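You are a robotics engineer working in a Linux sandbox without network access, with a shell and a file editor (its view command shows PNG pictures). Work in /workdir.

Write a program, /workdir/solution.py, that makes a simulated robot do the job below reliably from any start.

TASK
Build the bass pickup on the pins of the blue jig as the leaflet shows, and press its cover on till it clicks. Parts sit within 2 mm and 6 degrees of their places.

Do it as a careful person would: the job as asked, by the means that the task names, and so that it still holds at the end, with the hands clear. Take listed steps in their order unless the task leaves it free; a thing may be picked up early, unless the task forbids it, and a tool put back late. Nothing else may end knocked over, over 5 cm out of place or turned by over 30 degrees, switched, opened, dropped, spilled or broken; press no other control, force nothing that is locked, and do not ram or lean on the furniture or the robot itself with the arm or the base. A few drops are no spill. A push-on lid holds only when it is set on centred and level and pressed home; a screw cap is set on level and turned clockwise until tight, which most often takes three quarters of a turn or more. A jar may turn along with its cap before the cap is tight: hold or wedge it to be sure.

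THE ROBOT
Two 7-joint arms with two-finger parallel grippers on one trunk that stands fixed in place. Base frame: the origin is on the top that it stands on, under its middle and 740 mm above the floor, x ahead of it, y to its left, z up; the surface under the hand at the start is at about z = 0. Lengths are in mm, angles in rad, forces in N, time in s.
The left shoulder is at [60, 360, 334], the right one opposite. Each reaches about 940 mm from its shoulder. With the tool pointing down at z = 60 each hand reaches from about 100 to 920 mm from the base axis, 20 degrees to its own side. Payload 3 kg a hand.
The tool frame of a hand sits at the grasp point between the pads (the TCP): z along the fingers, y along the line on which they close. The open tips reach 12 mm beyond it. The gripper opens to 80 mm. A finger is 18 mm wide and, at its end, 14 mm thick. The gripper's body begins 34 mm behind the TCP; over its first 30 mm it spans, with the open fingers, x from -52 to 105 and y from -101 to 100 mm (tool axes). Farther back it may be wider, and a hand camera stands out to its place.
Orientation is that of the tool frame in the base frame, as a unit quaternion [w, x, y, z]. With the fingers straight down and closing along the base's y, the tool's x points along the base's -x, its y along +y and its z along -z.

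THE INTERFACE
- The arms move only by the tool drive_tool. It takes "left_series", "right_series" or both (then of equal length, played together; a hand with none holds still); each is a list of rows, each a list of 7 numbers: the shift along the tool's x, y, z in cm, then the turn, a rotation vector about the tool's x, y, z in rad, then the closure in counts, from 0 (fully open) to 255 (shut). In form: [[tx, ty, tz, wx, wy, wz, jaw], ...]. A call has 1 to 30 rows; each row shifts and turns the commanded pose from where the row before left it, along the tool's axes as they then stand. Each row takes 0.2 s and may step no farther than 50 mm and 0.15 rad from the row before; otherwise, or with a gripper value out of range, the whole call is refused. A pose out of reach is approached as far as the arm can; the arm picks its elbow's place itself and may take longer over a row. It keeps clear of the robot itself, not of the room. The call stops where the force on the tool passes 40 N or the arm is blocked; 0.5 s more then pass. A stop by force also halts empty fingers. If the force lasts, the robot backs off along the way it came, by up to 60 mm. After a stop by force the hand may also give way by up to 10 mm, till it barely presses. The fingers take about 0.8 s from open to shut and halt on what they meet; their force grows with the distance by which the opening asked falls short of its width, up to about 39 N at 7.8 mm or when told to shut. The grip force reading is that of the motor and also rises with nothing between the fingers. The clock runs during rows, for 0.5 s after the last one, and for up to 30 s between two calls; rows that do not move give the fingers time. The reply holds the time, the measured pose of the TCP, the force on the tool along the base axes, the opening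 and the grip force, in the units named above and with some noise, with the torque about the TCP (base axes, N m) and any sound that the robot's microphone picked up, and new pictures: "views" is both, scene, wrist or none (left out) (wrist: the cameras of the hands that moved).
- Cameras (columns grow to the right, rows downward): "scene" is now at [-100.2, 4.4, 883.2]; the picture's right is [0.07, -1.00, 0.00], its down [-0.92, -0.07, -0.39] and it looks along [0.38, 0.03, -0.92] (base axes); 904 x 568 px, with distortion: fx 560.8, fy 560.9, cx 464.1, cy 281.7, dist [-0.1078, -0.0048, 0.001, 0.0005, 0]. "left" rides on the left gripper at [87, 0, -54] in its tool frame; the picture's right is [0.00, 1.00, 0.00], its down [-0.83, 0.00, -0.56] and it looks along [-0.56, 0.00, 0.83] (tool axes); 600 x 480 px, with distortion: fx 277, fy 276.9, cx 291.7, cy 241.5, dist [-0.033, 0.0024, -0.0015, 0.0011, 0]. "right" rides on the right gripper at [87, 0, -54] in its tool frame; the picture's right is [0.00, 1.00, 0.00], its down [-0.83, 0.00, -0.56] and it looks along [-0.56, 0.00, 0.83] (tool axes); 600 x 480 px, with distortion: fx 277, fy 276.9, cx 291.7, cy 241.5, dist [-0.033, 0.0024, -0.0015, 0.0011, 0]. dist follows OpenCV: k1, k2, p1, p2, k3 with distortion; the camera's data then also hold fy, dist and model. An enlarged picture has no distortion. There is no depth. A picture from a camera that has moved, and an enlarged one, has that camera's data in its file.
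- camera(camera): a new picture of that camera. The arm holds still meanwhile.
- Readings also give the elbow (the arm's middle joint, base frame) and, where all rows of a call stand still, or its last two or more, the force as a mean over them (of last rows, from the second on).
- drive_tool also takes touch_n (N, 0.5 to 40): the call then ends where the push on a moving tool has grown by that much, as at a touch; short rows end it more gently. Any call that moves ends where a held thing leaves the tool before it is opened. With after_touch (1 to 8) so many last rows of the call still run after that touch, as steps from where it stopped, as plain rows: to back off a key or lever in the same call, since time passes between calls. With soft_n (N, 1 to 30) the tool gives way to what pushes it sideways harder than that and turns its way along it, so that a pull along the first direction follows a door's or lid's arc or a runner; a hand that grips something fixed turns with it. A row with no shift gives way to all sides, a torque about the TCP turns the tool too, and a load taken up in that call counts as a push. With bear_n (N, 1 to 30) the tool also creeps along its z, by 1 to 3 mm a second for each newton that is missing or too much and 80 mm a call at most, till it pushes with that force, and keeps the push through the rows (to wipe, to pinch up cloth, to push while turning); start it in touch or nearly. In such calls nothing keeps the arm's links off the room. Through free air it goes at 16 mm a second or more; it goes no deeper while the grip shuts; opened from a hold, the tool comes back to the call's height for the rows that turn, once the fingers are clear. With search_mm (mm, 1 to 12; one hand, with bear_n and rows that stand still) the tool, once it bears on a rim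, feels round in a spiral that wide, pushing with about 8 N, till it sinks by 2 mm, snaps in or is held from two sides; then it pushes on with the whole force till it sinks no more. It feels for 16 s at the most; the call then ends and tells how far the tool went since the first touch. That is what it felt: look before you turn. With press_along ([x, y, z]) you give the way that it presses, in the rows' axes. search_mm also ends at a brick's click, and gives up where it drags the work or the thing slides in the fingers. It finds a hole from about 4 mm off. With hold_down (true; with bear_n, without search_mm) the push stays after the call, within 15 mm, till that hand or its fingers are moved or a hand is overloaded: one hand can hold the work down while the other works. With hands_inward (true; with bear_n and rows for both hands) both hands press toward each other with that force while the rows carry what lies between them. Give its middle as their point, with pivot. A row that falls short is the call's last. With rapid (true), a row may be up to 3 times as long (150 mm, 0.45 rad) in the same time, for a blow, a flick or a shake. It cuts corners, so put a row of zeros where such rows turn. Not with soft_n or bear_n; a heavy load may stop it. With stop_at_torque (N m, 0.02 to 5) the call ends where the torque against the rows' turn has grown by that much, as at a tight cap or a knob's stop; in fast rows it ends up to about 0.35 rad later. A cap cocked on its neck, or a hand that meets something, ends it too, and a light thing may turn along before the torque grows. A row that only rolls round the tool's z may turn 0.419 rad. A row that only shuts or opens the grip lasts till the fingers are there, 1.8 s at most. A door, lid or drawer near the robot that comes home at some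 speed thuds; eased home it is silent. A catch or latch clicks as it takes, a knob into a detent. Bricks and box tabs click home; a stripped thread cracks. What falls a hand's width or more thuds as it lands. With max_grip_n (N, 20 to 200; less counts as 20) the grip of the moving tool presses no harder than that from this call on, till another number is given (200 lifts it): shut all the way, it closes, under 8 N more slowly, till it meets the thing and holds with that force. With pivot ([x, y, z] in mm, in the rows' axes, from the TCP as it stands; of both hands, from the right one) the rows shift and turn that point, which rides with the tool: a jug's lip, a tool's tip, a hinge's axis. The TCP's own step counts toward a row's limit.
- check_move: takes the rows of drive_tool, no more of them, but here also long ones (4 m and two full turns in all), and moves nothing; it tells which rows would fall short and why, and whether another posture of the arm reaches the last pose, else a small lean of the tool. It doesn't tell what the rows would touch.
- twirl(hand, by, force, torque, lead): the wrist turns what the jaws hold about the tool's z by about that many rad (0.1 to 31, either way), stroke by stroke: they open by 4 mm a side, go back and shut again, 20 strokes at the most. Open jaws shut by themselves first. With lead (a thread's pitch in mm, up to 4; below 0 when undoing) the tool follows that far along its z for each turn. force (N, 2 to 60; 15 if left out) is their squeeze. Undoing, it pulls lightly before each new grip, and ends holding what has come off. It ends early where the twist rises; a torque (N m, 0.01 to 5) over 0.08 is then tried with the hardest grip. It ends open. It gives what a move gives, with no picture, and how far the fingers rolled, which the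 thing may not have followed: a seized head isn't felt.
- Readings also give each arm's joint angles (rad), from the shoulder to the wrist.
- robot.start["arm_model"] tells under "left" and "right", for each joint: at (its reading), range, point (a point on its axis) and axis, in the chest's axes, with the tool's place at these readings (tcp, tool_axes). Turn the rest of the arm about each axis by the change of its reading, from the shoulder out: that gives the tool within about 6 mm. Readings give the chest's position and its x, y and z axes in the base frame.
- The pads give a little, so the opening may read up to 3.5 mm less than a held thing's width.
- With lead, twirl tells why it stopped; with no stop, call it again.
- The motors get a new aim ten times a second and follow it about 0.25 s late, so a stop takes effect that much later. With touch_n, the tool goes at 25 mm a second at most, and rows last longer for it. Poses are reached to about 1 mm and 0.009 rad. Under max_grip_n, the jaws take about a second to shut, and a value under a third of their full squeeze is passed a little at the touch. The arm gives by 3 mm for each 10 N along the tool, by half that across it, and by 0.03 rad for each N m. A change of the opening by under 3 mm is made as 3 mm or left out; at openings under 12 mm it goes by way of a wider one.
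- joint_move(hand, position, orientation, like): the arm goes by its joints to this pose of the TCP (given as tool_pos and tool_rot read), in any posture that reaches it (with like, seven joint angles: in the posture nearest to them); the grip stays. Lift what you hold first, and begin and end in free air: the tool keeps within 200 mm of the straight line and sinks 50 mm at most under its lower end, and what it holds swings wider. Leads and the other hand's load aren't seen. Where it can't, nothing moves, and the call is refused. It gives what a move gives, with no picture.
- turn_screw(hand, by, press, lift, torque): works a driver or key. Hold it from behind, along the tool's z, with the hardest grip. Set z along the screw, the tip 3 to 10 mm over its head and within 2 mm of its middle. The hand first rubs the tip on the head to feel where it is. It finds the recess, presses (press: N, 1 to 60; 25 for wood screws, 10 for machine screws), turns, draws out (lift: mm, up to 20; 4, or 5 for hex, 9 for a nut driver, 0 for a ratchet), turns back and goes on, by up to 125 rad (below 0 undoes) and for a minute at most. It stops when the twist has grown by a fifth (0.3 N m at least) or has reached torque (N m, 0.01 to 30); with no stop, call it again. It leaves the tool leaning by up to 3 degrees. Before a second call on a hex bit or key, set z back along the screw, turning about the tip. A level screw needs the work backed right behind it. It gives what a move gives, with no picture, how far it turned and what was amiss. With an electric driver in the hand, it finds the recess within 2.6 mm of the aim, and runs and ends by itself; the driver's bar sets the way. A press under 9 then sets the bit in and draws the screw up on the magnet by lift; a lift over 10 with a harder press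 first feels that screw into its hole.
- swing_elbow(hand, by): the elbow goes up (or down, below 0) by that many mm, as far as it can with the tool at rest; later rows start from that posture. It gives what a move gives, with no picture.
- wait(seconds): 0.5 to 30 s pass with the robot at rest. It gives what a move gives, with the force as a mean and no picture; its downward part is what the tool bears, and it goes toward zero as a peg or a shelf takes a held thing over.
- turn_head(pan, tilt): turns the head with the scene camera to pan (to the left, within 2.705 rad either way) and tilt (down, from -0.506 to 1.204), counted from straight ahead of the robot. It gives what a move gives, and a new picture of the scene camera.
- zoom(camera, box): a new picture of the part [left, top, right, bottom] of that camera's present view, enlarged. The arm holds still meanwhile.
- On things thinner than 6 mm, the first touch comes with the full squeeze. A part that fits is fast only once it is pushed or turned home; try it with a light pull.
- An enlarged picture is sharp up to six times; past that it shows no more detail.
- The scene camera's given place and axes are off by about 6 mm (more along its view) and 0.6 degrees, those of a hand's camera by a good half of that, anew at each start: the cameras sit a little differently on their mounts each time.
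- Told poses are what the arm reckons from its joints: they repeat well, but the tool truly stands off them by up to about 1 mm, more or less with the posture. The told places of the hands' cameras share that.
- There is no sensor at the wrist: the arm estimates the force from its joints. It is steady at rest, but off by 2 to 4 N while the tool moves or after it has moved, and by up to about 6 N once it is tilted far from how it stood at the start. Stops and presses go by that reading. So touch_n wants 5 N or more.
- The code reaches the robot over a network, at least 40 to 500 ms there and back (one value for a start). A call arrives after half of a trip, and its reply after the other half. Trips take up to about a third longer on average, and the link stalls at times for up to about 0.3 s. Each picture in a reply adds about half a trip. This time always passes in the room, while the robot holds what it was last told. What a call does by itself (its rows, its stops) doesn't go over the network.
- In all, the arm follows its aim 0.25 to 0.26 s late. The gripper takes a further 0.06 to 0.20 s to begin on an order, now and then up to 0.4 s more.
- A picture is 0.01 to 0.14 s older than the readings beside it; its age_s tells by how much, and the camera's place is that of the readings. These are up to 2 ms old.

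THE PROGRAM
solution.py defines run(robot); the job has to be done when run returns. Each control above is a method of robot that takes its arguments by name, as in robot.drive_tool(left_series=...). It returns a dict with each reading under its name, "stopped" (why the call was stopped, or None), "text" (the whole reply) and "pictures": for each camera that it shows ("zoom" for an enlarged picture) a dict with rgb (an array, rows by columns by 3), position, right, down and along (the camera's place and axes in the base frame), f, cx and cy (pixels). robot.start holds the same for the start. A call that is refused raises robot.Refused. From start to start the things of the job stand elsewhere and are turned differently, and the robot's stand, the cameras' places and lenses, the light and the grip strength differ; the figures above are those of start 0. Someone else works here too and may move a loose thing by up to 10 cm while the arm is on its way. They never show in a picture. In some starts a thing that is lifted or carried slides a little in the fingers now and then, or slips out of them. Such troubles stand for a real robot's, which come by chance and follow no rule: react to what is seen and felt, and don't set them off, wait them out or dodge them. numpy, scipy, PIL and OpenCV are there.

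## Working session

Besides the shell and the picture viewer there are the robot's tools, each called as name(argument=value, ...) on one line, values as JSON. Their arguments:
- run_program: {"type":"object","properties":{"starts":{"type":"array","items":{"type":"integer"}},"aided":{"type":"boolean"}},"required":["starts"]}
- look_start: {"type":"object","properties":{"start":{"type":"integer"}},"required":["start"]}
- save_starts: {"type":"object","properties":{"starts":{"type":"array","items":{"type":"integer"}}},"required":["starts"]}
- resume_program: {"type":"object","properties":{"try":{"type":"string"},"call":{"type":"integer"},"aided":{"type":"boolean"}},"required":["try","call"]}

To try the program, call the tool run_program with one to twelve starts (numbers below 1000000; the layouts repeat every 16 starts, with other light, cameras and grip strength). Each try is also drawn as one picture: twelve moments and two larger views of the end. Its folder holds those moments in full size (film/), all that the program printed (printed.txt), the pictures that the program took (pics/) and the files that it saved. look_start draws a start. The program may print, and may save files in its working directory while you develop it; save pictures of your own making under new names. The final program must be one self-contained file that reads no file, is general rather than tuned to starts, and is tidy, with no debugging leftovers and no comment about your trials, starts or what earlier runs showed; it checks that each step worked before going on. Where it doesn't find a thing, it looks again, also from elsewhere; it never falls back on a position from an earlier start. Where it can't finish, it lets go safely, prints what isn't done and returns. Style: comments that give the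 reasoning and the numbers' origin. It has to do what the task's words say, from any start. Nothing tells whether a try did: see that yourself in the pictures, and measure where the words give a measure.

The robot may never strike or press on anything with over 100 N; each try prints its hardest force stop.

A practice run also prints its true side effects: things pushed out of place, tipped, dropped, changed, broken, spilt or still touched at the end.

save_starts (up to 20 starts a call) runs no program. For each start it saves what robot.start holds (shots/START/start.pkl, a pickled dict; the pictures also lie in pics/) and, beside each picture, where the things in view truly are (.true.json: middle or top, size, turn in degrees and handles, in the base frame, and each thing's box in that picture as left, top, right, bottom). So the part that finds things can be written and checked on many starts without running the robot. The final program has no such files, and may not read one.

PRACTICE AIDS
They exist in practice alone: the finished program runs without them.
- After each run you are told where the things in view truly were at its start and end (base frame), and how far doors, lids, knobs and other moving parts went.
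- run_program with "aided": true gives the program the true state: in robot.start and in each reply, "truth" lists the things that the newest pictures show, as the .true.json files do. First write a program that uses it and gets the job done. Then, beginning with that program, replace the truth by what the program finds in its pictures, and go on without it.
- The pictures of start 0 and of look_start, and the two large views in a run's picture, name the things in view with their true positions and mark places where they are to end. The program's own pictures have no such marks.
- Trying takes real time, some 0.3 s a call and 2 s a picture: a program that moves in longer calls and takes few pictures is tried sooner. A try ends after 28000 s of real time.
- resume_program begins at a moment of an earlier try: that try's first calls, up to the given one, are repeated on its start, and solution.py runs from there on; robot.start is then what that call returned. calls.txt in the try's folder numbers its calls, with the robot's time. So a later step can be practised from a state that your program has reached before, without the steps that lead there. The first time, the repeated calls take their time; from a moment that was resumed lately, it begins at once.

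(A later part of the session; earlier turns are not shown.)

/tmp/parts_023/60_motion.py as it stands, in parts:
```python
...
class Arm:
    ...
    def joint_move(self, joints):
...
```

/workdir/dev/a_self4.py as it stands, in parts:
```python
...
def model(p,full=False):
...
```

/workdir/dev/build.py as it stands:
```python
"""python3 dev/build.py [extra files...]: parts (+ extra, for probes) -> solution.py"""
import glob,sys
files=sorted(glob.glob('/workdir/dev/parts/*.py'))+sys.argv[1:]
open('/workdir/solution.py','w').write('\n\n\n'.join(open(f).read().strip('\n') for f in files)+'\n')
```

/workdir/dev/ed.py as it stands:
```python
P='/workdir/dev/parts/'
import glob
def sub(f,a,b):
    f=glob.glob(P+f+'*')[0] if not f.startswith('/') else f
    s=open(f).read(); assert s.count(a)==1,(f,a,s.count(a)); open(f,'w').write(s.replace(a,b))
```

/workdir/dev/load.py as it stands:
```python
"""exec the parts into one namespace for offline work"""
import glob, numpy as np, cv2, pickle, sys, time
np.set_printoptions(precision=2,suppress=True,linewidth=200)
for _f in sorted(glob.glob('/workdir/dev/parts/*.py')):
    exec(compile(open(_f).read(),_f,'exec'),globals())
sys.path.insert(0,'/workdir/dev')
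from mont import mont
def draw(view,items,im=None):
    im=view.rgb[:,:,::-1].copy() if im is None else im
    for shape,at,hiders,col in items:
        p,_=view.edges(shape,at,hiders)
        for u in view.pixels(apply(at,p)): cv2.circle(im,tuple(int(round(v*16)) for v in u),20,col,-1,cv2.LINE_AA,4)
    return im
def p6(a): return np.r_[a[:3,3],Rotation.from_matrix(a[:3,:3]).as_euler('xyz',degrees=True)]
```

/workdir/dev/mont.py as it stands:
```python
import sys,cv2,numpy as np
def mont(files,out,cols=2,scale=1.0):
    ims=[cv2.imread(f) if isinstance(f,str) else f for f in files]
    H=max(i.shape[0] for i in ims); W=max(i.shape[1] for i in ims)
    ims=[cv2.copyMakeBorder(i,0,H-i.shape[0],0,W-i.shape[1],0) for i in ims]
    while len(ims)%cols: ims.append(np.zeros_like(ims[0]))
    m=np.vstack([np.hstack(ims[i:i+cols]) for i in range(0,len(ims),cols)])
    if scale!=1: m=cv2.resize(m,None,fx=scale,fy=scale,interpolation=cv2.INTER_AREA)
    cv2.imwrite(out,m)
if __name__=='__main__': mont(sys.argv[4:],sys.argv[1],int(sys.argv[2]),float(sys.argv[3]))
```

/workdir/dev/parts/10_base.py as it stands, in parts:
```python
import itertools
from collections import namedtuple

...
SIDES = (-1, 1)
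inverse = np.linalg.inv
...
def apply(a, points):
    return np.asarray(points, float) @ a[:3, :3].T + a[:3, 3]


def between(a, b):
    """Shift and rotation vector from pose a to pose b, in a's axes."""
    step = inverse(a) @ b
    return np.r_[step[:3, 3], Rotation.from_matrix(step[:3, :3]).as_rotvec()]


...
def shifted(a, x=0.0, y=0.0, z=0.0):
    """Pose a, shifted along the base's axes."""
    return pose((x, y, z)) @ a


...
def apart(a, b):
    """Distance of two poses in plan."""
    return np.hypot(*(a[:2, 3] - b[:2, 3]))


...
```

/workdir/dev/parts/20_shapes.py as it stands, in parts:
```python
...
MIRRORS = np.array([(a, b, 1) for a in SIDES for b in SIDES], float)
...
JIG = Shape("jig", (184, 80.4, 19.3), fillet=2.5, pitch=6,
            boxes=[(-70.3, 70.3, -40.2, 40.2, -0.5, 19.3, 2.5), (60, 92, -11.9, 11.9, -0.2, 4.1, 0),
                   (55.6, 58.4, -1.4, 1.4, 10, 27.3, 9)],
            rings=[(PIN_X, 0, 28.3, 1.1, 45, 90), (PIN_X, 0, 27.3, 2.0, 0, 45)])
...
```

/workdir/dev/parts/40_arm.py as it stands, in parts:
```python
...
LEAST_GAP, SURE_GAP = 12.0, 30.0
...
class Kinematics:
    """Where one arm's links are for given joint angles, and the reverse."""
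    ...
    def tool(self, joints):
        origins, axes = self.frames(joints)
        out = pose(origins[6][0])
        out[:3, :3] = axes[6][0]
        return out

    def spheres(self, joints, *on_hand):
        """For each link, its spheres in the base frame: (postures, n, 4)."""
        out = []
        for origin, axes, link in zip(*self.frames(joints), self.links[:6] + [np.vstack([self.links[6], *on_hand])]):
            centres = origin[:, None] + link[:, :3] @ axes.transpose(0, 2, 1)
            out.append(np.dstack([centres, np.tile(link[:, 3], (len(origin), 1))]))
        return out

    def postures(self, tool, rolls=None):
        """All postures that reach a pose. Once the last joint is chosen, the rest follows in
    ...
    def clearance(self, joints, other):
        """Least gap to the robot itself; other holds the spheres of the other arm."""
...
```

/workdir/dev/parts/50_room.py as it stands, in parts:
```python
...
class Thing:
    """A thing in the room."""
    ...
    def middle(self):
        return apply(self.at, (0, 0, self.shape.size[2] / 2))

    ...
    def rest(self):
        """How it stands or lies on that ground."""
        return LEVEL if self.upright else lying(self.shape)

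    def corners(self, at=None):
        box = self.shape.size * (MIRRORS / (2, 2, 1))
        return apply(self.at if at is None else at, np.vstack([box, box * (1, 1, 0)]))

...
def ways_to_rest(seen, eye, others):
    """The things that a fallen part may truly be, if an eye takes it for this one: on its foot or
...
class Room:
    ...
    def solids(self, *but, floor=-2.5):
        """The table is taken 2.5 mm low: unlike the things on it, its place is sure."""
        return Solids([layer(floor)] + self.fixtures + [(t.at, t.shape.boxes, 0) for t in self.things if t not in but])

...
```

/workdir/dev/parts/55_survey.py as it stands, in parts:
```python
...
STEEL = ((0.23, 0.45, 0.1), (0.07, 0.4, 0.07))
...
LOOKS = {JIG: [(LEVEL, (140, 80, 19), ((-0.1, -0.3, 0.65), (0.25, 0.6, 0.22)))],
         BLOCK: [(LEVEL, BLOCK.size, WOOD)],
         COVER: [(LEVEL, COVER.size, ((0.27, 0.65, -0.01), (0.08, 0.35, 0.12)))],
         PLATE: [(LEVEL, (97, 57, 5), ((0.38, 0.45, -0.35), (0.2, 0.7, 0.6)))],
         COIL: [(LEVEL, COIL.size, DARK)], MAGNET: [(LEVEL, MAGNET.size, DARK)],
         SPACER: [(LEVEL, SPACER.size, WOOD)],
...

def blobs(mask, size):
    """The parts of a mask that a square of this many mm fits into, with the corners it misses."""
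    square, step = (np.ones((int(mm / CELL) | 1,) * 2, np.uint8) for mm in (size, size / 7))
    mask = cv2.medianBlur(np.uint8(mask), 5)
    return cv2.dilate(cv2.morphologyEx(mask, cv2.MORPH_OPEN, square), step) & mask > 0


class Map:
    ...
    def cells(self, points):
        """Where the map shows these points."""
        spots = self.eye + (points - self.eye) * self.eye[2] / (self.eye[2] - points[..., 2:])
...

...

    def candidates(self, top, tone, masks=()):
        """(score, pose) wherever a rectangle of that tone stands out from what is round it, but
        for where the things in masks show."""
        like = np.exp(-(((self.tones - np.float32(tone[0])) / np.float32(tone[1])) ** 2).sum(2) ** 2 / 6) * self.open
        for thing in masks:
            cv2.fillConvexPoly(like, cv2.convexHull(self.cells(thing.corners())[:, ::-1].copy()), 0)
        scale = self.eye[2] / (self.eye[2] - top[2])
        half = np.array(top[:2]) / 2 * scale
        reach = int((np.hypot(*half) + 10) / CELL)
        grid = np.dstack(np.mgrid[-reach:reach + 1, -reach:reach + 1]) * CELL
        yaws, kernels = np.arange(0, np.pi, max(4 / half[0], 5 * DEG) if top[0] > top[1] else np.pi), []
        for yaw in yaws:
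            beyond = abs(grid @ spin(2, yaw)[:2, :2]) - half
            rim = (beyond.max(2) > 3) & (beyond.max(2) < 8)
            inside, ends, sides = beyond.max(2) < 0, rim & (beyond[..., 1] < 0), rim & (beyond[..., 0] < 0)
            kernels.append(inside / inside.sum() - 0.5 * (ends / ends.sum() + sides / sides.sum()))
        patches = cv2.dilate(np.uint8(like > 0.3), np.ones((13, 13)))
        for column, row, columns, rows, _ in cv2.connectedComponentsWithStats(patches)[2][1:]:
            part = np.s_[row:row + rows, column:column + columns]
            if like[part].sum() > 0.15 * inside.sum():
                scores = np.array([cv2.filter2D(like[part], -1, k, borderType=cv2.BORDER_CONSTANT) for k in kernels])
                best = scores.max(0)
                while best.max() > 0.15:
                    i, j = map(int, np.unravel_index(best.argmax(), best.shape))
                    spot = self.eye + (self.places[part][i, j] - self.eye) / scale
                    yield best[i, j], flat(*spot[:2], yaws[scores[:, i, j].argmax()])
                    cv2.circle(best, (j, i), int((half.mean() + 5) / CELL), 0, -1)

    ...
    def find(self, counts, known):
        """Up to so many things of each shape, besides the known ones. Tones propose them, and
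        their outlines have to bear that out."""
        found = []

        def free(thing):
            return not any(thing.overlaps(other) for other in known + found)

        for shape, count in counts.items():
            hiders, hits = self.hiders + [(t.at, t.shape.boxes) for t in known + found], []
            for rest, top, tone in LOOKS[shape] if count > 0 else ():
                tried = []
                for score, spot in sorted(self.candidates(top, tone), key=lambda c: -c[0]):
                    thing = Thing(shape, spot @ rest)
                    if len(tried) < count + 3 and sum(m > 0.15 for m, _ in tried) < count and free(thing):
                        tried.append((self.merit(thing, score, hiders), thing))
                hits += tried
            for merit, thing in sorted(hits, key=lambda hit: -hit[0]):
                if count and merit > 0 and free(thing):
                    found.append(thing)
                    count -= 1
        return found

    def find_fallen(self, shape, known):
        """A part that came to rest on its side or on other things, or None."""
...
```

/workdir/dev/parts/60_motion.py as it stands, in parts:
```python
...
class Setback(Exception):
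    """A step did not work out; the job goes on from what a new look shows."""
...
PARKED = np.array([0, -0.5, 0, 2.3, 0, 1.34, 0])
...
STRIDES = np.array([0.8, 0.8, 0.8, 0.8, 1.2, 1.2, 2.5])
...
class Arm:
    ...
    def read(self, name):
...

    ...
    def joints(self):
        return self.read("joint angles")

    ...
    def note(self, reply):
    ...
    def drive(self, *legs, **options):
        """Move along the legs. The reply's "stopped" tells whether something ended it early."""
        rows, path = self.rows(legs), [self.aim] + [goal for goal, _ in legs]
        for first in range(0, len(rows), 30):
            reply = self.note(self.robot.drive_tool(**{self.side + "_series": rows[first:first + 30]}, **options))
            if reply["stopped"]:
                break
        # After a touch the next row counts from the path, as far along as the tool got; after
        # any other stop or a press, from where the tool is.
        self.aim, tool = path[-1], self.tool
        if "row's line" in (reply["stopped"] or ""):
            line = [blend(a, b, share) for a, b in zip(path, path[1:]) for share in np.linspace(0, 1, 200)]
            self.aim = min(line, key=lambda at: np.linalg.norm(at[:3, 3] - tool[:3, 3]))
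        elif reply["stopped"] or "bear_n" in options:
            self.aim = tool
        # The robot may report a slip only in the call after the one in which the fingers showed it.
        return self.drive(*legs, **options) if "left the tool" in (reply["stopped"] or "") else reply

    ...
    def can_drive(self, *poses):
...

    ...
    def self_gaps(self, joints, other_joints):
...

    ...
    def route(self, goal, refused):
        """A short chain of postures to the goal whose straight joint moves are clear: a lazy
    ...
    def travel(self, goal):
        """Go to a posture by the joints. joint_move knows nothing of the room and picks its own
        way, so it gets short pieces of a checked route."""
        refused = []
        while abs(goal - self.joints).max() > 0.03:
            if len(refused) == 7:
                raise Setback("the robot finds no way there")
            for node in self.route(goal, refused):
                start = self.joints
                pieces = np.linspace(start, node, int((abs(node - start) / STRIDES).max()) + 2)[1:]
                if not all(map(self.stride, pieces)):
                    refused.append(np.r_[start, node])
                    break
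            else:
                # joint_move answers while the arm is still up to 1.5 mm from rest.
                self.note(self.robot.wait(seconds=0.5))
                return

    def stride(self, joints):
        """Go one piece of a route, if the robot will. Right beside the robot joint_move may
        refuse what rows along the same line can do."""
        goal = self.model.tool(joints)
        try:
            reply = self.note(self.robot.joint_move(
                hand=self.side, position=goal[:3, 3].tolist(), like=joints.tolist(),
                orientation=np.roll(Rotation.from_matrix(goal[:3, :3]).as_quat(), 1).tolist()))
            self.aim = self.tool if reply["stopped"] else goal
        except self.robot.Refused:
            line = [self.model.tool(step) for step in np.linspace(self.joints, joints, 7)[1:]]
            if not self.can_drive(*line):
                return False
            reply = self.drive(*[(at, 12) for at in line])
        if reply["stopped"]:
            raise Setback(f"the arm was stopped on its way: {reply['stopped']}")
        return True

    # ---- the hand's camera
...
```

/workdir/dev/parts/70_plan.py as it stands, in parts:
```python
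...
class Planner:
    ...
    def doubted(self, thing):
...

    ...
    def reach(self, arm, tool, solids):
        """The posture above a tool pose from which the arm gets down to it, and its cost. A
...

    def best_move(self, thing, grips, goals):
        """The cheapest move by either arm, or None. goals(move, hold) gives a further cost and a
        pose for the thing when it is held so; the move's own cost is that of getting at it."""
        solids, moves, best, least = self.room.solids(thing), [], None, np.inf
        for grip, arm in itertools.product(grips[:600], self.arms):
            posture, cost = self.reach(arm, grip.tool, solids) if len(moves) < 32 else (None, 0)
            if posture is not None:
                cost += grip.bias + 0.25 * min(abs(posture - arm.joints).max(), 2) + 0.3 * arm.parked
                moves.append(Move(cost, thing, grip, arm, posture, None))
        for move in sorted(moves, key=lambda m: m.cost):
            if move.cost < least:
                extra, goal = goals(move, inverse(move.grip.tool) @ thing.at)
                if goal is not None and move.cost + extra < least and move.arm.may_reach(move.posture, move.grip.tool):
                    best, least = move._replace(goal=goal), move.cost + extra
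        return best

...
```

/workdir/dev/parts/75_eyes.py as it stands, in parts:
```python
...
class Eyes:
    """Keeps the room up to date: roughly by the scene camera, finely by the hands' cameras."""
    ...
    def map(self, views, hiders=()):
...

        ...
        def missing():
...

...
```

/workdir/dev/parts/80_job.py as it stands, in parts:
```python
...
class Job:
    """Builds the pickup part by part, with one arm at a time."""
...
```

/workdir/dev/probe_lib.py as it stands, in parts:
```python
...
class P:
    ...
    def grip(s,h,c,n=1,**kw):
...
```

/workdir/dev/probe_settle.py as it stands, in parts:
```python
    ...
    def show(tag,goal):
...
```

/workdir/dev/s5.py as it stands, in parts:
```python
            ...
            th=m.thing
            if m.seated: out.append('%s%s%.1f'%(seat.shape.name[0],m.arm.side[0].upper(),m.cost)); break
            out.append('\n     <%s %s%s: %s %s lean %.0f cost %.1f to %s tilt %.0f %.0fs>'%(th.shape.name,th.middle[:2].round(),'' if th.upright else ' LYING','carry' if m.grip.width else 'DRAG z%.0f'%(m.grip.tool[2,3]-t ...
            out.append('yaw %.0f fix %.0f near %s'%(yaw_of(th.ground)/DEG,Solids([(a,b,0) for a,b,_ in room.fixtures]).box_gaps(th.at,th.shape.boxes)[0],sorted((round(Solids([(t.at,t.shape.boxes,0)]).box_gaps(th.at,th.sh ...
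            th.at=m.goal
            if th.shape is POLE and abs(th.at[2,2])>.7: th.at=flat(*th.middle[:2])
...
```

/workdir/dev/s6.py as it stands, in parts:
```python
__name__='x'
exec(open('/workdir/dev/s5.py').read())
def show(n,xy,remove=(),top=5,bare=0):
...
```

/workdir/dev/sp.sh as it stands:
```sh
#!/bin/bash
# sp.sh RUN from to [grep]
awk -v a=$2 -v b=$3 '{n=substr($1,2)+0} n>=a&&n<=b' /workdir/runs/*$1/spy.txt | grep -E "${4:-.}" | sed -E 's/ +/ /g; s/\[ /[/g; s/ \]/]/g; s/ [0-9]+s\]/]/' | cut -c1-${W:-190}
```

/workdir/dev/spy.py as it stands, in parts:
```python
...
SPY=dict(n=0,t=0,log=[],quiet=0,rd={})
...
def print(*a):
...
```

View /workdir/pics/m.png

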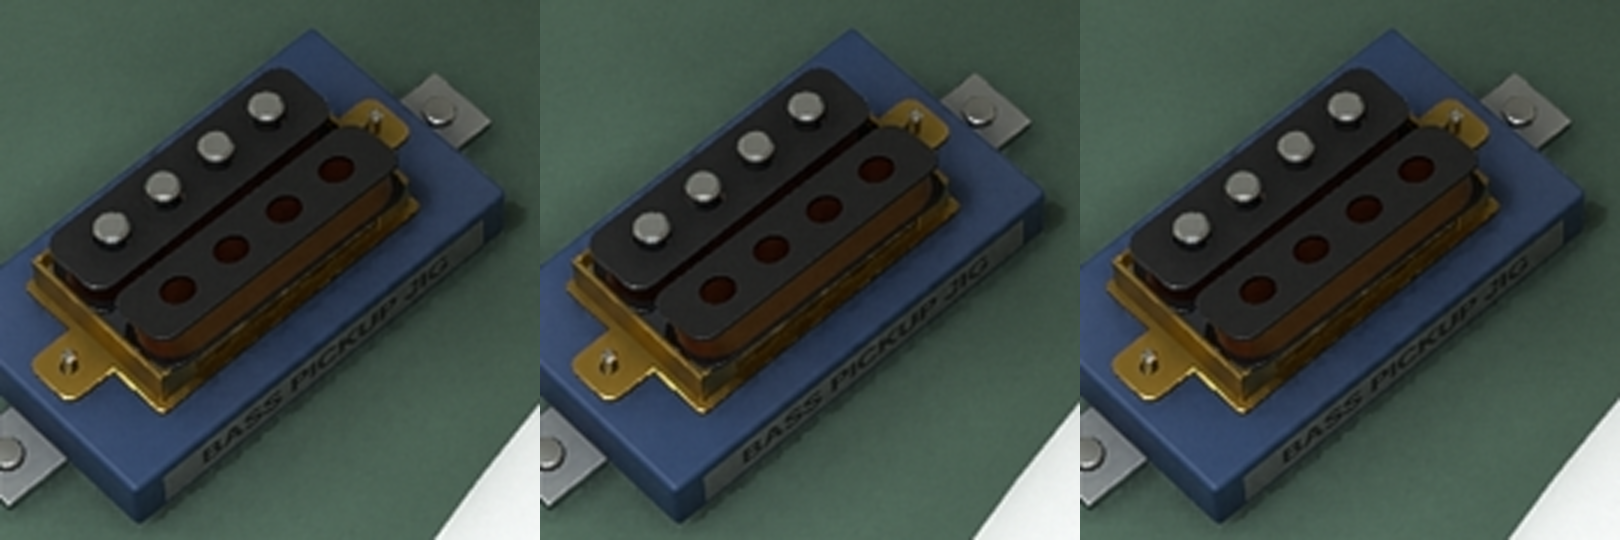

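```bash
cd /workdir; cat > dev/p_rd.py <<'E'
def run(robot):
    s=robot.start
    for k in ('right_tool_pos','right_tool_rot','right_joint angles','right_force','text'): print(k,str(s[k])[:300])
    robot.zoom(camera='scene',box=[500,150,904,450])
    robot.camera(camera='right')
E
python3 dev/build.py dev/p_rd.py; sed -n '389,412p' runs/036_start70/calls.txt | tr '\n' ';'
```

```text
389 645.2 s zoom;390 648.3 s check_move;391 648.5 s check_move;392 650.2 s joint_move;393 653.3 s joint_move;394 656.4 s joint_move;395 657.6 s wait;396 657.7 s zoom;397 660.8 s check_move;398 661.0 s check_move;399 662.8 s drive_tool;400 663.0 s check_move;401 665.5 s drive_tool;402 666.9 s drive_tool;403 668.2 s drive_tool;404 670.0 s joint_move;405 671.6 s drive_tool;406 673.6 s joint_move;407 675.8 s joint_move;408 677.7 s joint_move;409 679.0 s joint_move;410 680.1 s wait;411 683.4 s drive_tool;412 685.1 s drive_tool;
```

resume_program(try="036_start70", call=404, aided=true)

```text
start 70: the program ran to its end; ended at 669 s after 2 calls; force stops 0; side effects: none; picture: runs/037_start70/film.png
truly, at the start (base frame, mm): brass baseplate middle [384.0, -269.0, 7.0], turned 97.0 degrees; ceramic bar magnet middle [159.0, -475.0, 4.0], turned 180.0 degrees; maple spacer middle [338.0, -562.0, 4.0], turned -81.0 degrees; wound coil middle [246.0, -198.0, 7.0], turned 74.0 degrees; maple spacer middle [405.0, -602.0, 4.0], turned -120.0 degrees; wound coil middle [460.0, -435.0, 7.0], turned -6.0 degrees; steel pole piece middle [217.0, -733.0, 12.0], turned 131.0 degrees; steel pole piece middle [462.0, -392.0, 12.0], turned -20.0 degrees; steel pole piece middle [491.0, -522.0, 12.0], turned -156.0 degrees; steel pole piece middle [216.0, -697.0, 12.0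], turned 124.0 degrees; steel pole piece middle [149.0, -413.0, 12.0], turned -144.0 degrees; steel pole piece middle [539.0, -664.0, 12.0], turned 141.0 degrees; steel pole piece middle [282.0, -398.0, 12.0], turned -158.0 degrees; steel pole piece middle [239.0, -434.0, 12.0], turned -170.0 degrees; cream pickup cover middle [476.0, -203.0, 12.0], turned -91.0 degrees; ukulele neck leaflet middle [627.0, 48.0, 133.0], turned -90.0 degrees
truly, at the end (base frame, mm): brass baseplate middle [340.0, -407.0, 27.0], turned 90.0 degrees; ceramic bar magnet middle [340.0, -407.0, 26.0], turned -90.0 degrees; maple spacer middle [361.0, -407.0, 26.0], turned -90.0 degrees; wound coil middle [328.0, -407.0, 37.0], turned 90.0 degrees; maple spacer middle [319.0, -408.0, 26.0], turned 90.0 degrees; wound coil middle [353.0, -407.0, 36.0], turned -90.0 degrees; steel pole piece middle [352.0, -415.0, 37.0], turned -71.0 degrees; steel pole piece middle [401.0, -344.0, 5.0], turned -53.0 degrees; steel pole piece middle [539.0, -664.0, 12.0], turned 141.0 degrees; steel pole piece middle [352.0, -435.0, 37.0], turned -73.0 degrees; steel pole piece middle [353.0, -390.0, 48.0], turned 0.0 degrees; cream pickup cover middle [476.0, -203.0, 12.0], turned -91.0 degrees; bass pickup leaflet middle [625.0, -403.0, 133.0], turned -88.0 degrees; pole block middle [252.0, -592.0, 7.0], turned -90.0 degrees; ukulele neck leaflet middle [627.0, 48.0, 133.0], turned -90.0 degrees; polish spray middle [575.0, 428.0, 51.0], turned -90.0 degrees
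right_tool_pos [442.4, -301.2, 168.8]
right_tool_rot [-0.234, -0.196, 0.943, -0.132]
right_joint angles [0.148, 0.072, 0.105, 2.414, -0.262, 1.166, 0.012]
right_force [1.1, 0.3, -2.1]
text time: 668.7
left_tool_pos: [461.7, 359.9, 437.0]
left_tool_rot: [0.0, 0.002, 1.0, 0.0]
left_force: [-0.3, 0.5, 0.3]
left_ft_torque: [0.01, -0.16, -0.05]
left_gripper_width: 28.8
left_finger_force: 0.1
left_joint angles: [0.007, -0.499, -0.005, 2.3, -0.003, 1.34, 0.0]
left_elbow: [-18.7, 361.0, 650.8
```

```bash
cd /workdir; W=250 dev/sp.sh 036_start76 95 150 "PLAN|joint_move|check |REFUSED|SEAT|took" | cut -c1-230; sed -n '112,131p' runs/036_start76/calls.txt | tr '\n' ';'; python3 - <<'E'
exec(open('/workdir/dev/load.py').read())
import pickle
st=pickle.load(open(sorted(glob.glob('/workdir/shots/*/start.pkl'))[0],'rb'))
K=Kinematics('right',st); L=Kinematics('left',st); oth=np.hstack(L.spheres(PARKED))[0]
print(K.limits)
for q in ([0.41,0.01,-0.45,2.76,0.82,-0.07,0.81],[1.35,-0.17,-1.16,2.72,1.61,-0.31,0.15],[0.18,-0.09,-0.01,2.81,1.32,-0.16,0.5],[2.13,-0.36,-1.72,2.68,2.39,-0.53,-0.49],[1.85,0.22,-1.15,3.03,1.39,0.73,0.93],[1.44,-0.06,-0.57,3.01,0.69,0.62,0.99]):
    q=np.array(q); T=K.tool(q); print(T[:3,3].round(),T[:3,2].round(2),K.clearance(q[None],oth).round())
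E
```

```text
[98] SEAT spacer True [-0.49 0. 0.03 -0.54 -0.08 -0.02]
[98] PLAN spacer [416. -462.] seat right lean 0 yaw -101 open 14.8 cost 1.0 to [319. -307.] q [-0.28 0.19 0. 2.8 -0. 0.15 1.49] 0.5s
[106] PLAN spacer [415. -462.] seat right lean -0 yaw -101 open 14.8 cost 0.4 to [319. -307.] q [-0.28 0.19 -0. 2.8 0. 0.15 1.48] 0.5s
[112] took spacer w 5.5 hold [-0.27 -0.18 15.51 -179.95 0.03 0.07]
[114] REFUSED joint_move it found no way there; nothing moved right [0.41 0.01 -0.45 2.76 0.82 -0.07 0.81] [1.35 -0.17 -1.16 2.72 1.61 -0.31 0.15]
[116] REFUSED joint_move it found no way there; nothing moved right [0.18 -0.09 -0.01 2.81 1.32 -0.16 0.5] [2.13 -0.36 -1.72 2.68 2.39 -0.53 -0.49]
[121] joint_move right stopped (right hand): the force on the tool passed its limit at 40 N (the readings are from after the stop); the commanded pose is now the measured one F [4.8, -6.9, 3.6] w 5.5
[123] REFUSED joint_move it found no way there; nothing moved right [1.85 0.22 -1.15 3.03 1.39 0.73 0.93] [1.44 -0.06 -0.57 3.01 0.69 0.62 0.99]
[142] PLAN spacer [219. -86.] seat left lean -0 yaw 0 open 14.8 cost 0.9 to [319. -307.] q [1.23 0.36 0. 2.47 -0. 0.32 1.23] 0.5s
[147] PLAN spacer [220. -87.] seat left lean -0 yaw 0 open 14.8 cost 0.2 to [319. -307.] q [1.23 0.36 -0. 2.46 0. 0.32 1.23] 0.6s
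112 158.1 s drive_tool;113 159.7 s drive_tool;114 162.0 s joint_move;115 162.2 s check_move;116 164.7 s drive_tool;117 164.9 s check_move;118 169.8 s drive_tool;119 171.8 s joint_move;120 173.9 s joint_move;121 175.8 s joint_move;122 176.5 s drive_tool;123 178.7 s drive_tool;124 179.7 s check_move;125 180.7 s drive_tool;126 182.2 s drive_tool;127 186.0 s joint_move;128 187.7 s joint_move;129 189.5 s joint_move;130 191.4 s joint_move;131 192.5 s wait;[[-2.86 -1.73 -2.86  0.1  -2.86 -0.58 -3.65]
 [ 2.86  1.73  2.86  3.04  2.86  3.12  2.08]]
[ 497. -453.  161.] [ 0.41 -0.07 -0.91] [106.]
[ 466. -407.  181.] [ 0.46 -0.08 -0.88] [103.]
[ 465. -408.  178.] [ 0.46 -0.08 -0.88] [104.]
[ 319. -306.  118.] [-0.  0. -1.] [84.]
[ 198. -225.   37.] [-0.4   0.31 -0.86] [39.]
[ 171. -166.   69.] [-0.49  0.03 -0.87] [61.]
```

```bash
cd /workdir; cat > dev/p_short.py <<'E'
def run(robot):
    job=Job(robot); arm=job.arms[0]
    arm.drive((shifted(arm.aim,z=60),40)); arm.travel(PARKED)
    q=np.array([-0.54,0.27,0,2.84,0,1.17,0])
    T=shifted(arm.model.tool(q),z=100)
    P=arm.model.postures(shifted(T,60,-36)); q1=P[abs(P-q).max(1).argmin()]
    job.room.fixtures=[]
    arm.travel(q1)
    def say(r): print(arm.tool[:3,3].round(1),'aim',arm.aim[:3,3].round(1),arm.joints.round(2),[l for l in r['text'].split('\n') if 'reach' in l or 'command' in l])
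    say(arm.drive((shifted(arm.aim,-100,60),10)))
    say(arm.drive((shifted(arm.aim,0,0),10)))
    say(arm.drive((shifted(arm.aim,100,-60),10)))
E
python3 dev/build.py dev/p_short.py
```

```text
(no output)
```

run_program(starts=[1], aided=true)

```text
start 1: the program crashed; ended at 5 s after 4 calls; force stops 1, the hardest at 40 N; side effects: none; picture: runs/038_start1/film.png
truly, at the start (base frame, mm): brass baseplate middle [223.0, 66.0, 7.0], turned -1.0 degrees; ceramic bar magnet middle [445.0, 38.0, 4.0], turned -166.0 degrees; maple spacer middle [510.0, -105.0, 4.0], turned -88.0 degrees; wound coil middle [143.0, -90.0, 7.0], turned 159.0 degrees; maple spacer middle [397.0, -213.0, 4.0], turned -80.0 degrees; wound coil middle [328.0, 192.0, 7.0], turned -107.0 degrees; steel pole piece middle [330.0, -245.0, 12.0], turned 11.0 degrees; steel pole piece middle [297.0, -336.0, 12.0], turned -115.0 degrees; steel pole piece middle [342.0, -160.0, 12.0], turned -123.0 degrees; steel pole piece middle [500.0, -282.0, 12.0], turned 53.0 degrees; steel pole piece middle [214.0, -51.0, 12.0], turned 23.0 degrees; steel pole piece middle [227.0, -90.0, 12.0], turned -49.0 degrees; steel pole piece middle [407.0, -65.0, 12.0], turned -150.0 degrees; steel pole piece middle [227.0, -302.0, 12.0], turned -37.0 degrees; cream pickup cover middle [462.0, 162.0, 12.0], turned -84.0 degrees; bass pickup leaflet middle [633.0, -38.0, 133.0], turned -89.0 degrees
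truly, at the end (base frame, mm): brass baseplate middle [223.0, 66.0, 7.0], turned -1.0 degrees; ceramic bar magnet middle [445.0, 38.0, 4.0], turned -166.0 degrees; maple spacer middle [510.0, -105.0, 4.0], turned -88.0 degrees; wound coil middle [143.0, -90.0, 7.0], turned 159.0 degrees; maple spacer middle [397.0, -213.0, 4.0], turned -80.0 degrees; wound coil middle [328.0, 192.0, 7.0], turned -107.0 degrees; steel pole piece middle [330.0, -245.0, 12.0], turned 11.0 degrees; steel pole piece middle [297.0, -336.0, 12.0], turned -115.0 degrees; steel pole piece middle [342.0, -160.0, 12.0], turned -123.0 degrees; steel pole piece middle [500.0, -282.0, 12.0], turned 53.0 degrees; steel pole piece middle [214.0, -51.0, 12.0], turned 23.0 degrees; steel pole piece middle [227.0, -90.0, 12.0], turned -49.0 degrees; steel pole piece middle [407.0, -65.0, 12.0], turned -150.0 degrees; steel pole piece middle [227.0, -302.0, 12.0], turned -37.0 degrees; cream pickup cover middle [462.0, 162.0, 12.0], turned -84.0 degrees; bass pickup leaflet middle [633.0, -38.0, 133.0], turned -89.0 degrees
Traceback (most recent call last):
  File "solution.py", line 1826, in run
    arm.travel(q1)
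    ~~~~~~~~~~^^^^
  File "solution.py", line 1026, in travel
    if not all(map(self.stride, pieces)):
           ~~~^^^^^^^^^^^^^^^^^^^^^^^^^^
  File "solution.py", line 1049, in stride
    raise Setback(f"the arm was stopped on its way: {reply['stopped']}")
<run_path>.Setback: the arm was stopped on its way: stopped (right hand): the force on the tool passed its limit at 40 N (the readings are from after the stop); the commanded pose is now the measured one
```

View /workdir/runs/038_start1/film.png

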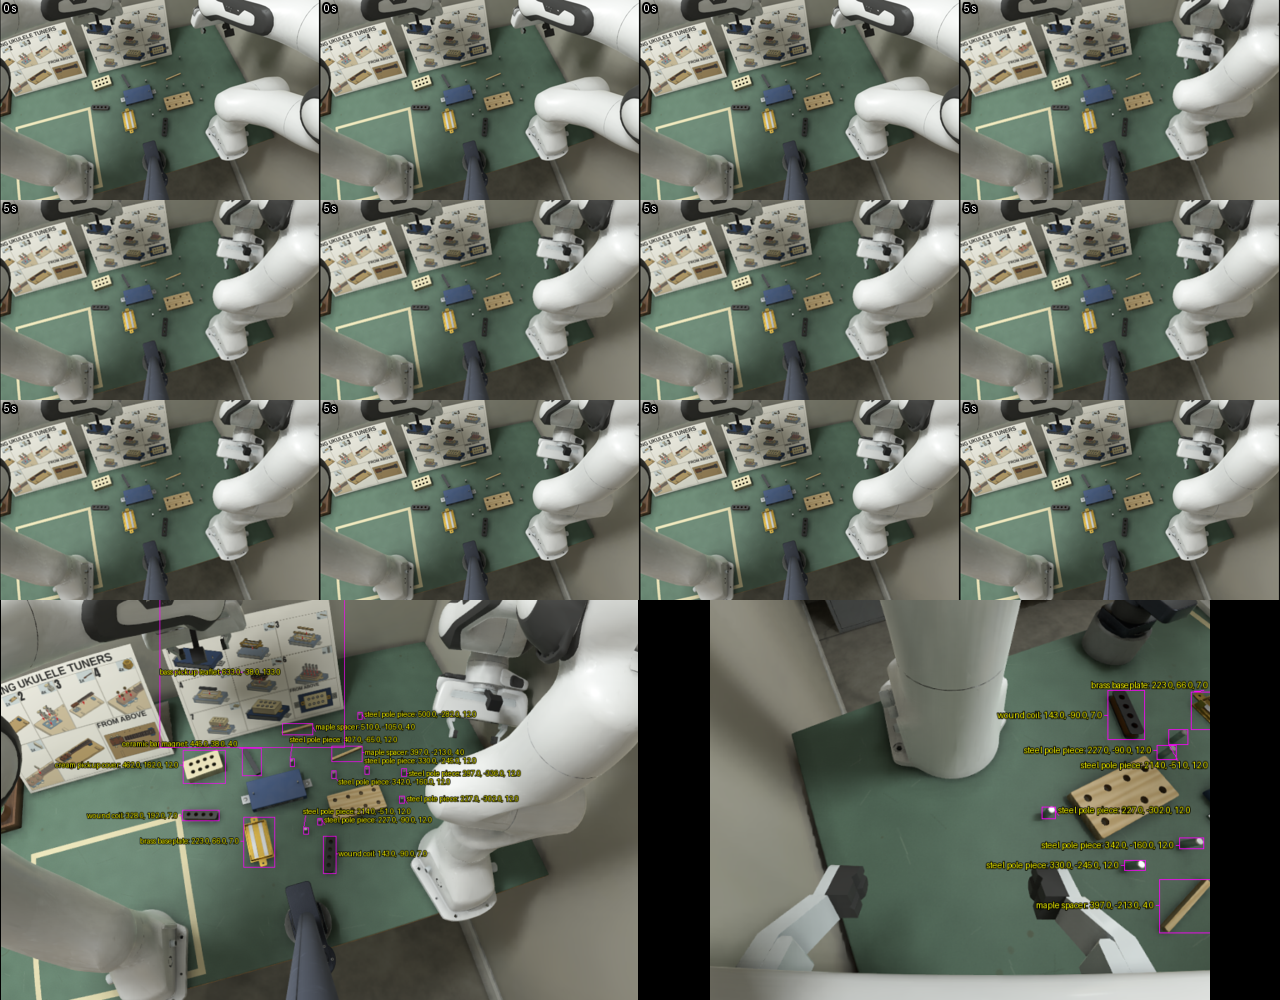

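```bash
cd /workdir; cat runs/038_start1/calls.txt; ls runs/038_start1 runs/038_start1/film; grep -h "joint_move.*force on the tool" runs/03[0-6]*/spy.txt | cut -c1-40,150-260
```

```text
1 1.0 s drive_tool
2 2.3 s joint_move
3 3.4 s wait
4 5.0 s joint_move
runs/038_start1:
calls.txt
film
film.png
pics
printed.txt
solution.py

runs/038_start1/film:
00_0s.png
01_0s.png
02_0s.png
03_5s.png
04_5s.png
05_5s.png
06_5s.png
07_5s.png
08_5s.png
09_5s.png
10_5s.png
11_5s.png
[404 670s]    joint_move right stopped (nded pose is now the measured one F [-7.7, -2.0, 2.6] w 8.2
[121 176s]    joint_move right stopped (nded pose is now the measured one F [4.8, -6.9, 3.6] w 5.5
```

run_program(starts=[6], aided=true)

```text
start 6: the program ran to its end; ended at 18 s after 9 calls; force stops 0; side effects: none; picture: runs/039_start6/film.png
truly, at the start (base frame, mm): brass baseplate middle [384.0, -269.0, 7.0], turned 97.0 degrees; ceramic bar magnet middle [159.0, -475.0, 4.0], turned 180.0 degrees; maple spacer middle [338.0, -562.0, 4.0], turned -81.0 degrees; wound coil middle [246.0, -198.0, 7.0], turned 74.0 degrees; maple spacer middle [405.0, -602.0, 4.0], turned -120.0 degrees; wound coil middle [460.0, -435.0, 7.0], turned -6.0 degrees; steel pole piece middle [217.0, -733.0, 12.0], turned 131.0 degrees; steel pole piece middle [462.0, -392.0, 12.0], turned -20.0 degrees; steel pole piece middle [491.0, -522.0, 12.0], turned -156.0 degrees; steel pole piece middle [216.0, -697.0, 12.0], turned 124.0 degrees; steel pole piece middle [149.0, -413.0, 12.0], turned -144.0 degrees; steel pole piece middle [539.0, -664.0, 12.0], turned 141.0 degrees; steel pole piece middle [282.0, -398.0, 12.0], turned -158.0 degrees; steel pole piece middle [239.0, -434.0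, 12.0], turned -170.0 degrees; cream pickup cover middle [476.0, -203.0, 12.0], turned -91.0 degrees; ukulele neck leaflet middle [627.0, 48.0, 133.0], turned -90.0 degrees
truly, at the end (base frame, mm): brass baseplate middle [384.0, -269.0, 7.0], turned 97.0 degrees; ceramic bar magnet middle [159.0, -475.0, 4.0], turned 180.0 degrees; maple spacer middle [338.0, -562.0, 4.0], turned -81.0 degrees; wound coil middle [246.0, -198.0, 7.0], turned 74.0 degrees; wound coil middle [460.0, -435.0, 7.0], turned -6.0 degrees; steel pole piece middle [462.0, -392.0, 12.0], turned -20.0 degrees; steel pole piece middle [491.0, -522.0, 12.0], turned -156.0 degrees; steel pole piece middle [149.0, -413.0, 12.0], turned -144.0 degrees; steel pole piece middle [282.0, -398.0, 12.0], turned -158.0 degrees; steel pole piece middle [239.0, -434.0, 12.0], turned -170.0 degrees; cream pickup cover middle [476.0, -203.0, 12.0], turned -91.0 degrees; pole block middle [252.0, -592.0, 7.0], turned -90.0 degrees; ukulele neck leaflet middle [627.0, 48.0, 133.0], turned -90.0 degrees; bass pickup leaflet middle [625.0, -403.0, 133.0], turned -88.0 degrees
[ 121.3 -396.9  168.7] aim [ 112.  -391.2  168.7] [-0.52 -0.25 -0.02  3.01 -0.    1.52  0.01] ["right hand out of reach, approached as far as the arm can: row 12 (row 12: the arm would meet the robot's body; short by 10.0 mm and 0.0 rad)"]
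[ 121.4 -397.   168.7] aim [ 112.  -391.2  168.7] [-0.52 -0.25 -0.02  3.01 -0.    1.52  0.01] []
[ 221.7 -456.5  168.9] aim [ 212.  -451.2  168.7] [-0.52  0.05 -0.02  2.64  0.    1.59  0.  ] []
```

```bash
cd /workdir; python3 - <<'E'
exec(open('/workdir/dev/ed.py').read())
sub('60','''            if reply["stopped"]:
                break
        # After a touch the next row counts from the path, as far along as the tool got; after
        # any other stop or a press, from where the tool is.''','''            short = reply["stopped"] or "out of reach" in reply["text"]
            if short:
                break
        # After a touch the next row counts from the path, as far along as the tool got; after
        # a press or any other early end, from where the tool is.''')
sub('60','''        elif reply["stopped"] or "bear_n" in options:''','''        elif short or "bear_n" in options:''')
sub('60','''        refused = []
        while abs(goal - self.joints).max() > 0.03:
            if len(refused) == 7:
                raise Setback("the robot finds no way there")
            for node in self.route(goal, refused):
                start = self.joints
                pieces = np.linspace(start, node, int((abs(node - start) / STRIDES).max()) + 2)[1:]
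                if not all(map(self.stride, pieces)):
                    refused.append(np.r_[start, node])
                    break
            else:
                # joint_move answers while the arm is still up to 1.5 mm from rest.
                self.note(self.robot.wait(seconds=0.5))
                return

    def stride(self, joints):
        """Go one piece of a route, if the robot will. Right beside the robot joint_move may
        refuse what rows along the same line can do."""
        goal = self.model.tool(joints)
        try:
            reply = self.note(self.robot.joint_move(
                hand=self.side, position=goal[:3, 3].tolist(), like=joints.tolist(),
                orientation=np.roll(Rotation.from_matrix(goal[:3, :3]).as_quat(), 1).tolist()))
            self.aim = self.tool if reply["stopped"] else goal
        except self.robot.Refused:
            line = [self.model.tool(step) for step in np.linspace(self.joints, joints, 7)[1:]]
            if not self.can_drive(*line):
                return False
            reply = self.drive(*[(at, 12) for at in line])
        if reply["stopped"]:
            raise Setback(f"the arm was stopped on its way: {reply['stopped']}")
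        return True
''','''        refused = []
        while abs(goal - self.joints).max() > 0.03:
            if len(refused) == 8:
                raise Setback("the robot finds no way there")
            for node in self.route(goal, refused):
                start = self.joints
                pieces = np.linspace(start, node, int((abs(node - start) / STRIDES).max()) + 2)[1:]
                if not all(self.stride(piece, wary=len(refused) < 5) for piece in pieces):
                    refused.append(np.r_[start, node])
                    break
            if abs(between(self.aim, self.model.tool(goal))).max() < 0.01:
                # joint_move answers while the arm is still up to 1.5 mm from rest.
                self.note(self.robot.wait(seconds=0.5))
                return

    def stride(self, joints, wary):
        """Go one piece of a route; whether the arm got to that posture. Right beside the robot,
        joint_move may refuse or swing far off the line, so rows follow the line there instead."""
        line = np.linspace(self.joints, joints, 7)
        poses, reply = [self.model.tool(step) for step in line[1:]], None
        if not wary or self.self_gaps(line, self.other.joints).min() > SURE_GAP:
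            with contextlib.suppress(self.robot.Refused):
                reply = self.note(self.robot.joint_move(
                    hand=self.side, position=poses[-1][:3, 3].tolist(), like=joints.tolist(),
                    orientation=np.roll(Rotation.from_matrix(poses[-1][:3, :3]).as_quat(), 1).tolist()))
                self.aim = self.tool if reply["stopped"] else poses[-1]
        if not reply and self.can_drive(*poses):
            reply = self.drive(*[(at, 12) for at in poses])
        if reply and reply["stopped"]:
            raise Setback(f"the arm was stopped on its way: {reply['stopped']}")
        # In rows the arm picks its own elbow, and the rest of the route may no longer hold.
        return reply and abs(self.joints - joints).max() < 0.2
''')
sub('10','import itertools\n','import contextlib\nimport itertools\n')
E
grep -n "fallen" dev/parts/*.py
```

```text
dev/parts/50_room.py:6:    """The pose of a part that has fallen on its side, from the spot under its middle."""
dev/parts/50_room.py:110:    """The things that a fallen part may truly be, if an eye takes it for this one: on its foot or
dev/parts/50_room.py:153:        self.fallen = set()               # the shapes of parts that fell out of a hand
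dev/parts/50_room.py:157:        self.fallen.add(thing.shape)
dev/parts/55_survey.py:129:    def find_fallen(self, shape, known):
dev/parts/70_plan.py:250:        # One that has fallen on the jig is in the way of the others.
dev/parts/75_eyes.py:101:        for table, shape in itertools.product(tables, self.room.fallen):
dev/parts/75_eyes.py:103:            thing = missing()[shape] > 0 and table.find_fallen(shape, sure)
dev/parts/75_eyes.py:151:        if thing.shape in self.room.fallen and not thing.exact:
dev/parts/75_eyes.py:228:            self.room.fallen.add(thing.shape)
dev/parts/80_job.py:200:            # A part that slips out right over its seat may well have fallen into it.
```

```bash
cd /workdir; python3 - <<'E'
exec(open('/workdir/dev/ed.py').read())
sub('60','''        while abs(goal - self.joints).max() > 0.03:
            if len(refused) == 8:
                raise Setback("the robot finds no way there")
''','''        for attempt in range(8):
            if abs(goal - self.joints).max() < 0.03:
                return
''')
sub('60','wary=len(refused) < 5','wary=attempt < 5')
sub('60','''                self.note(self.robot.wait(seconds=0.5))
                return
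''','''                self.note(self.robot.wait(seconds=0.5))
                return
        raise Setback("the robot finds no way there")
''')
sub('50',"self.fallen = set()               # the shapes of parts that fell out of a hand","self.fallen = {}                  # for the shapes of parts that fell: where the last one did")
sub('50',"self.fallen.add(thing.shape)","self.fallen[thing.shape] = thing.at")
sub('75',"self.room.fallen.add(thing.shape)","self.room.fallen[thing.shape] = thing.at")
sub('75','''        for table, shape in itertools.product(tables, self.room.fallen):
            sure = [t for t in things if t.shape is not shape or not self.planner.doubted(t)]
            thing = missing()[shape] > 0 and table.find_fallen(shape, sure)
            if thing:
                self.room.things = things = sure + [thing]
''','''        for shape, start in self.room.fallen.items():
            sure = [t for t in things if t.shape is not shape or not self.planner.doubted(t)]
            ways = [way for table in tables if missing()[shape] > 0 for way in table.fallen(shape, start, sure)]
            if ways:
                best = max(ways, key=lambda way: way[0] - 0.3 * self.planner.doubted(way[1]))
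                self.room.things = things = sure + [best[1]]
''')
sub('55','''    def find_fallen(self, shape, known):
        """A part that came to rest on its side or on other things, or None."""
        hiders, best = self.hiders + [(t.at, t.shape.boxes) for t in known], (0, None)
        for rest, top, tone in LOOKS[shape]:
            alike = [t for t in known if LOOKS[t.shape][0][2] is tone]
            for score, spot in sorted(self.candidates(top, tone, alike), key=lambda c: -c[0])[:4]:
                for thing in ways_to_rest(Thing(shape, spot @ rest), self.eye, known):
                    best = max(best, (self.merit(thing, score, hiders), thing), key=lambda b: b[0])
        return best[1]
''','''    def fallen(self, shape, start, known):
        """(merit, thing) for the ways in which a part that fell from start may have come to rest,
        also on its side or on other things. It seldom gets far."""
        hiders = self.hiders + [(t.at, t.shape.boxes) for t in known]
        for rest, top, tone in LOOKS[shape]:
            spots = self.candidates(top, tone, lookalikes(tone, known))
            for score, spot in sorted(spots, key=lambda c: apart(c[1], start) / 500 - c[0])[:4]:
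                for thing in ways_to_rest(Thing(shape, spot @ rest), self.eye, known):
                    merit = self.merit(thing, score, hiders)
                    if merit > 0:
                        yield merit - apart(thing.at, start) / 500, thing
''')
sub('55','''def blobs(mask, size):''','''def lookalikes(tone, things):
    """The corners of whatever has this tone on these things. The jig's two tabs are steel, and
    just as wide as a pole is long."""
    tabs = [apply(t.at, MIRRORS * (12, 13, 4) + (side * 82, 0, 0)) for t in things for side in SIDES
            if t.shape is JIG and tone is STEEL]
    return tabs + [t.corners() for t in things if LOOKS[t.shape][0][2] is tone]


def blobs(mask, size):''')
sub('55','''    def candidates(self, top, tone, masks=()):
        """(score, pose) wherever a rectangle of that tone stands out from what is round it, but
        for where the things in masks show."""''','''    def candidates(self, top, tone, masks):
        """(score, pose) wherever a rectangle of that tone stands out from what is round it, but
        for what lies between the corners of each mask."""''')
sub('55','''        for thing in masks:
            cv2.fillConvexPoly(like, cv2.convexHull(self.cells(thing.corners())[:, ::-1].copy()), 0)''','''        for corners in masks:
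            cv2.fillConvexPoly(like, cv2.convexHull(self.cells(corners)[:, ::-1].copy()), 0)''')
sub('55','''                for score, spot in sorted(self.candidates(top, tone), key=lambda c: -c[0]):''','''                masks = lookalikes(tone, [t for t in known + found if t.shape is JIG])
                for score, spot in sorted(self.candidates(top, tone, masks), key=lambda c: -c[0]):''')
sub('70',"best, least = move._replace(goal=goal), move.cost + extra","best, least = move._replace(goal=goal, cost=move.cost + extra), move.cost + extra")
E
cat >> dev/spy.py <<'E'
_survey=Eyes.survey
def _sv(s,counts):
    T=lambda t: dict(shape=t.shape.name,at=t.at,exact=t.exact,fitted=t.fitted,perched=t.perched,support=t.support)
    if s.room.fallen:
        pickle.dump(dict(n=SPY['n'],things=[T(t) for t in s.room.things],ghosts=[T(t) for t in s.planner.ghosts],fallen={k.name:v for k,v in s.room.fallen.items()},
            scene=s.scene,centre=s.centre,mounts=[a.mount for a in s.arms],rd={k:v for k,v in s.arms[0].readings.items() if k not in('pictures','truth')},
            start={k:v for k,v in s.robot.start.items() if k!='truth'}),open('survey%d.pkl'%SPY['n'],'wb'))
    _survey(s,counts)
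    if s.room.fallen: print(' PERCHED',[(t.shape.name,t.middle.round(),'' if t.upright else 'L','%.2f'%t.support) for t in s.room.things if t.perched and not t.fitted])
Eyes.survey=_sv
E
sed -i "/^_wrap(Map,'find_fallen'/d" dev/spy.py; sed -i '1a import warnings; warnings.filterwarnings("ignore")' dev/spy.py; python3 dev/build.py; export OMP_NUM_THREADS=1; (python3 dev/s5.py 16 17 18 19 20 21 22 23 > /tmp/a2.txt 2>&1 &  python3 dev/s5.py 24 25 26 27 28 29 30 31 > /tmp/b2.txt 2>&1; wait); for f in "/tmp/a.txt /tmp/b.txt" "/tmp/a2.txt /tmp/b2.txt"; do cat $f | grep -c ": carry";  cat $f | grep -c "DRAG"; cat $f | grep -c "<<"; done;  cat /tmp/a2.txt /tmp/b2.txt | grep -oE " [bsmcp][LR][0-9.]+" | awk '{v=substr($1,3)+0; h[int(v)]++} END{for(k in h) print k,h[k]}' | sort -n | tr '\n' ';'
```

```text
28
13
4
77
13
4
1 200;2 20;3 7;4 1;
```

```bash
cd /workdir; python3 - <<'E'
exec(open('/workdir/dev/ed.py').read())
sub('70',"best, least = move._replace(goal=goal, cost=move.cost + extra), move.cost + extra","best, least = move._replace(goal=goal), move.cost + extra")
E
python3 dev/build.py; cat > /tmp/x.py <<'E'
import sys
src=open('/workdir/dev/s5.py').read()
src=src.replace("if m.seated: out.append('%s%s%.1f'%(seat.shape.name[0],m.arm.side[0].upper(),m.cost)); break",
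"""if m.seated:
                q,c=P.reach(m.arm,shifted(m.goal@inverse(th.at)@m.grip.tool,z=seat.entry/2),room.solids(th))
                if c>1.2: print('X',n%16,seat.shape.name,m.arm.side,m.goal[:2,3].round(),'%.1f'%c,q.round(1))
                break""")
exec(src)
E
export OMP_NUM_THREADS=1; (python3 /tmp/x.py 16 17 18 19 20 21 22 23 > /tmp/a2.txt 2>&1 &  python3 /tmp/x.py 24 25 26 27 28 29 30 31 > /tmp/b2.txt 2>&1; wait); grep -h "^X" /tmp/a2.txt /tmp/b2.txt | sed -E 's/ +/ /g' | head -50; grep -c "^X" /tmp/a2.txt /tmp/b2.txt
```

```text
X 6 spacer right [ 362. -409.] 1.6 [-0.2 -0. 0. 3. 0. 0.2 1.4]
X 6 spacer right [ 320. -409.] 4.0 [ 1.7 0.6 -1.6 3. 1.4 0.6 0.4]
X 6 coil right [ 353. -409.] 3.4 [ 1.7 0.7 -1.5 2.9 1.3 0.7 0.5]
X 6 pole right [ 353. -437.] 3.5 [ 1.7 0.8 -1.6 2.9 1.4 0.9 0.4]
X 6 pole right [ 353. -418.] 3.6 [ 1.8 0.8 -1.6 2.9 1.4 0.9 -2.6]
X 6 pole right [ 353. -399.] 3.7 [ 1.8 0.8 -1.6 2.9 1.4 0.9 0.6]
X 6 pole right [ 328. -437.] 4.0 [ 1.8 0.9 -1.6 3. 1.4 0.9 -2.7]
X 6 pole right [ 329. -418.] 4.2 [ 1.9 0.9 -1.6 3. 1.4 0.9 0.5]
X 6 pole right [ 329. -399.] 4.8 [ 1.9 0.9 -1.6 3. 1.4 0.9 0.5]
X 6 cover right [ 341. -409.] 3.8 [ 1.8 0.7 -1.6 3. 1.4 0.8 -2.6]
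X 12 spacer right [ 360. -306.] 1.6 [ 0.2 -0. 0. 3. 0. 0.2 -1.3]
X 12 spacer right [ 318. -306.] 4.0 [ 2.3 0.6 -1.6 3. 1.4 0.6 -2.2]
X 12 pole right [ 351. -334.] 3.9 [ 2.1 0.6 -1.7 3. 1.2 0.6 0.9]
X 12 pole right [ 351. -296.] 3.8 [ 2.2 0.6 -1.7 2.9 1.2 0.6 1. ]
/tmp/a2.txt:10
/tmp/b2.txt:4
```

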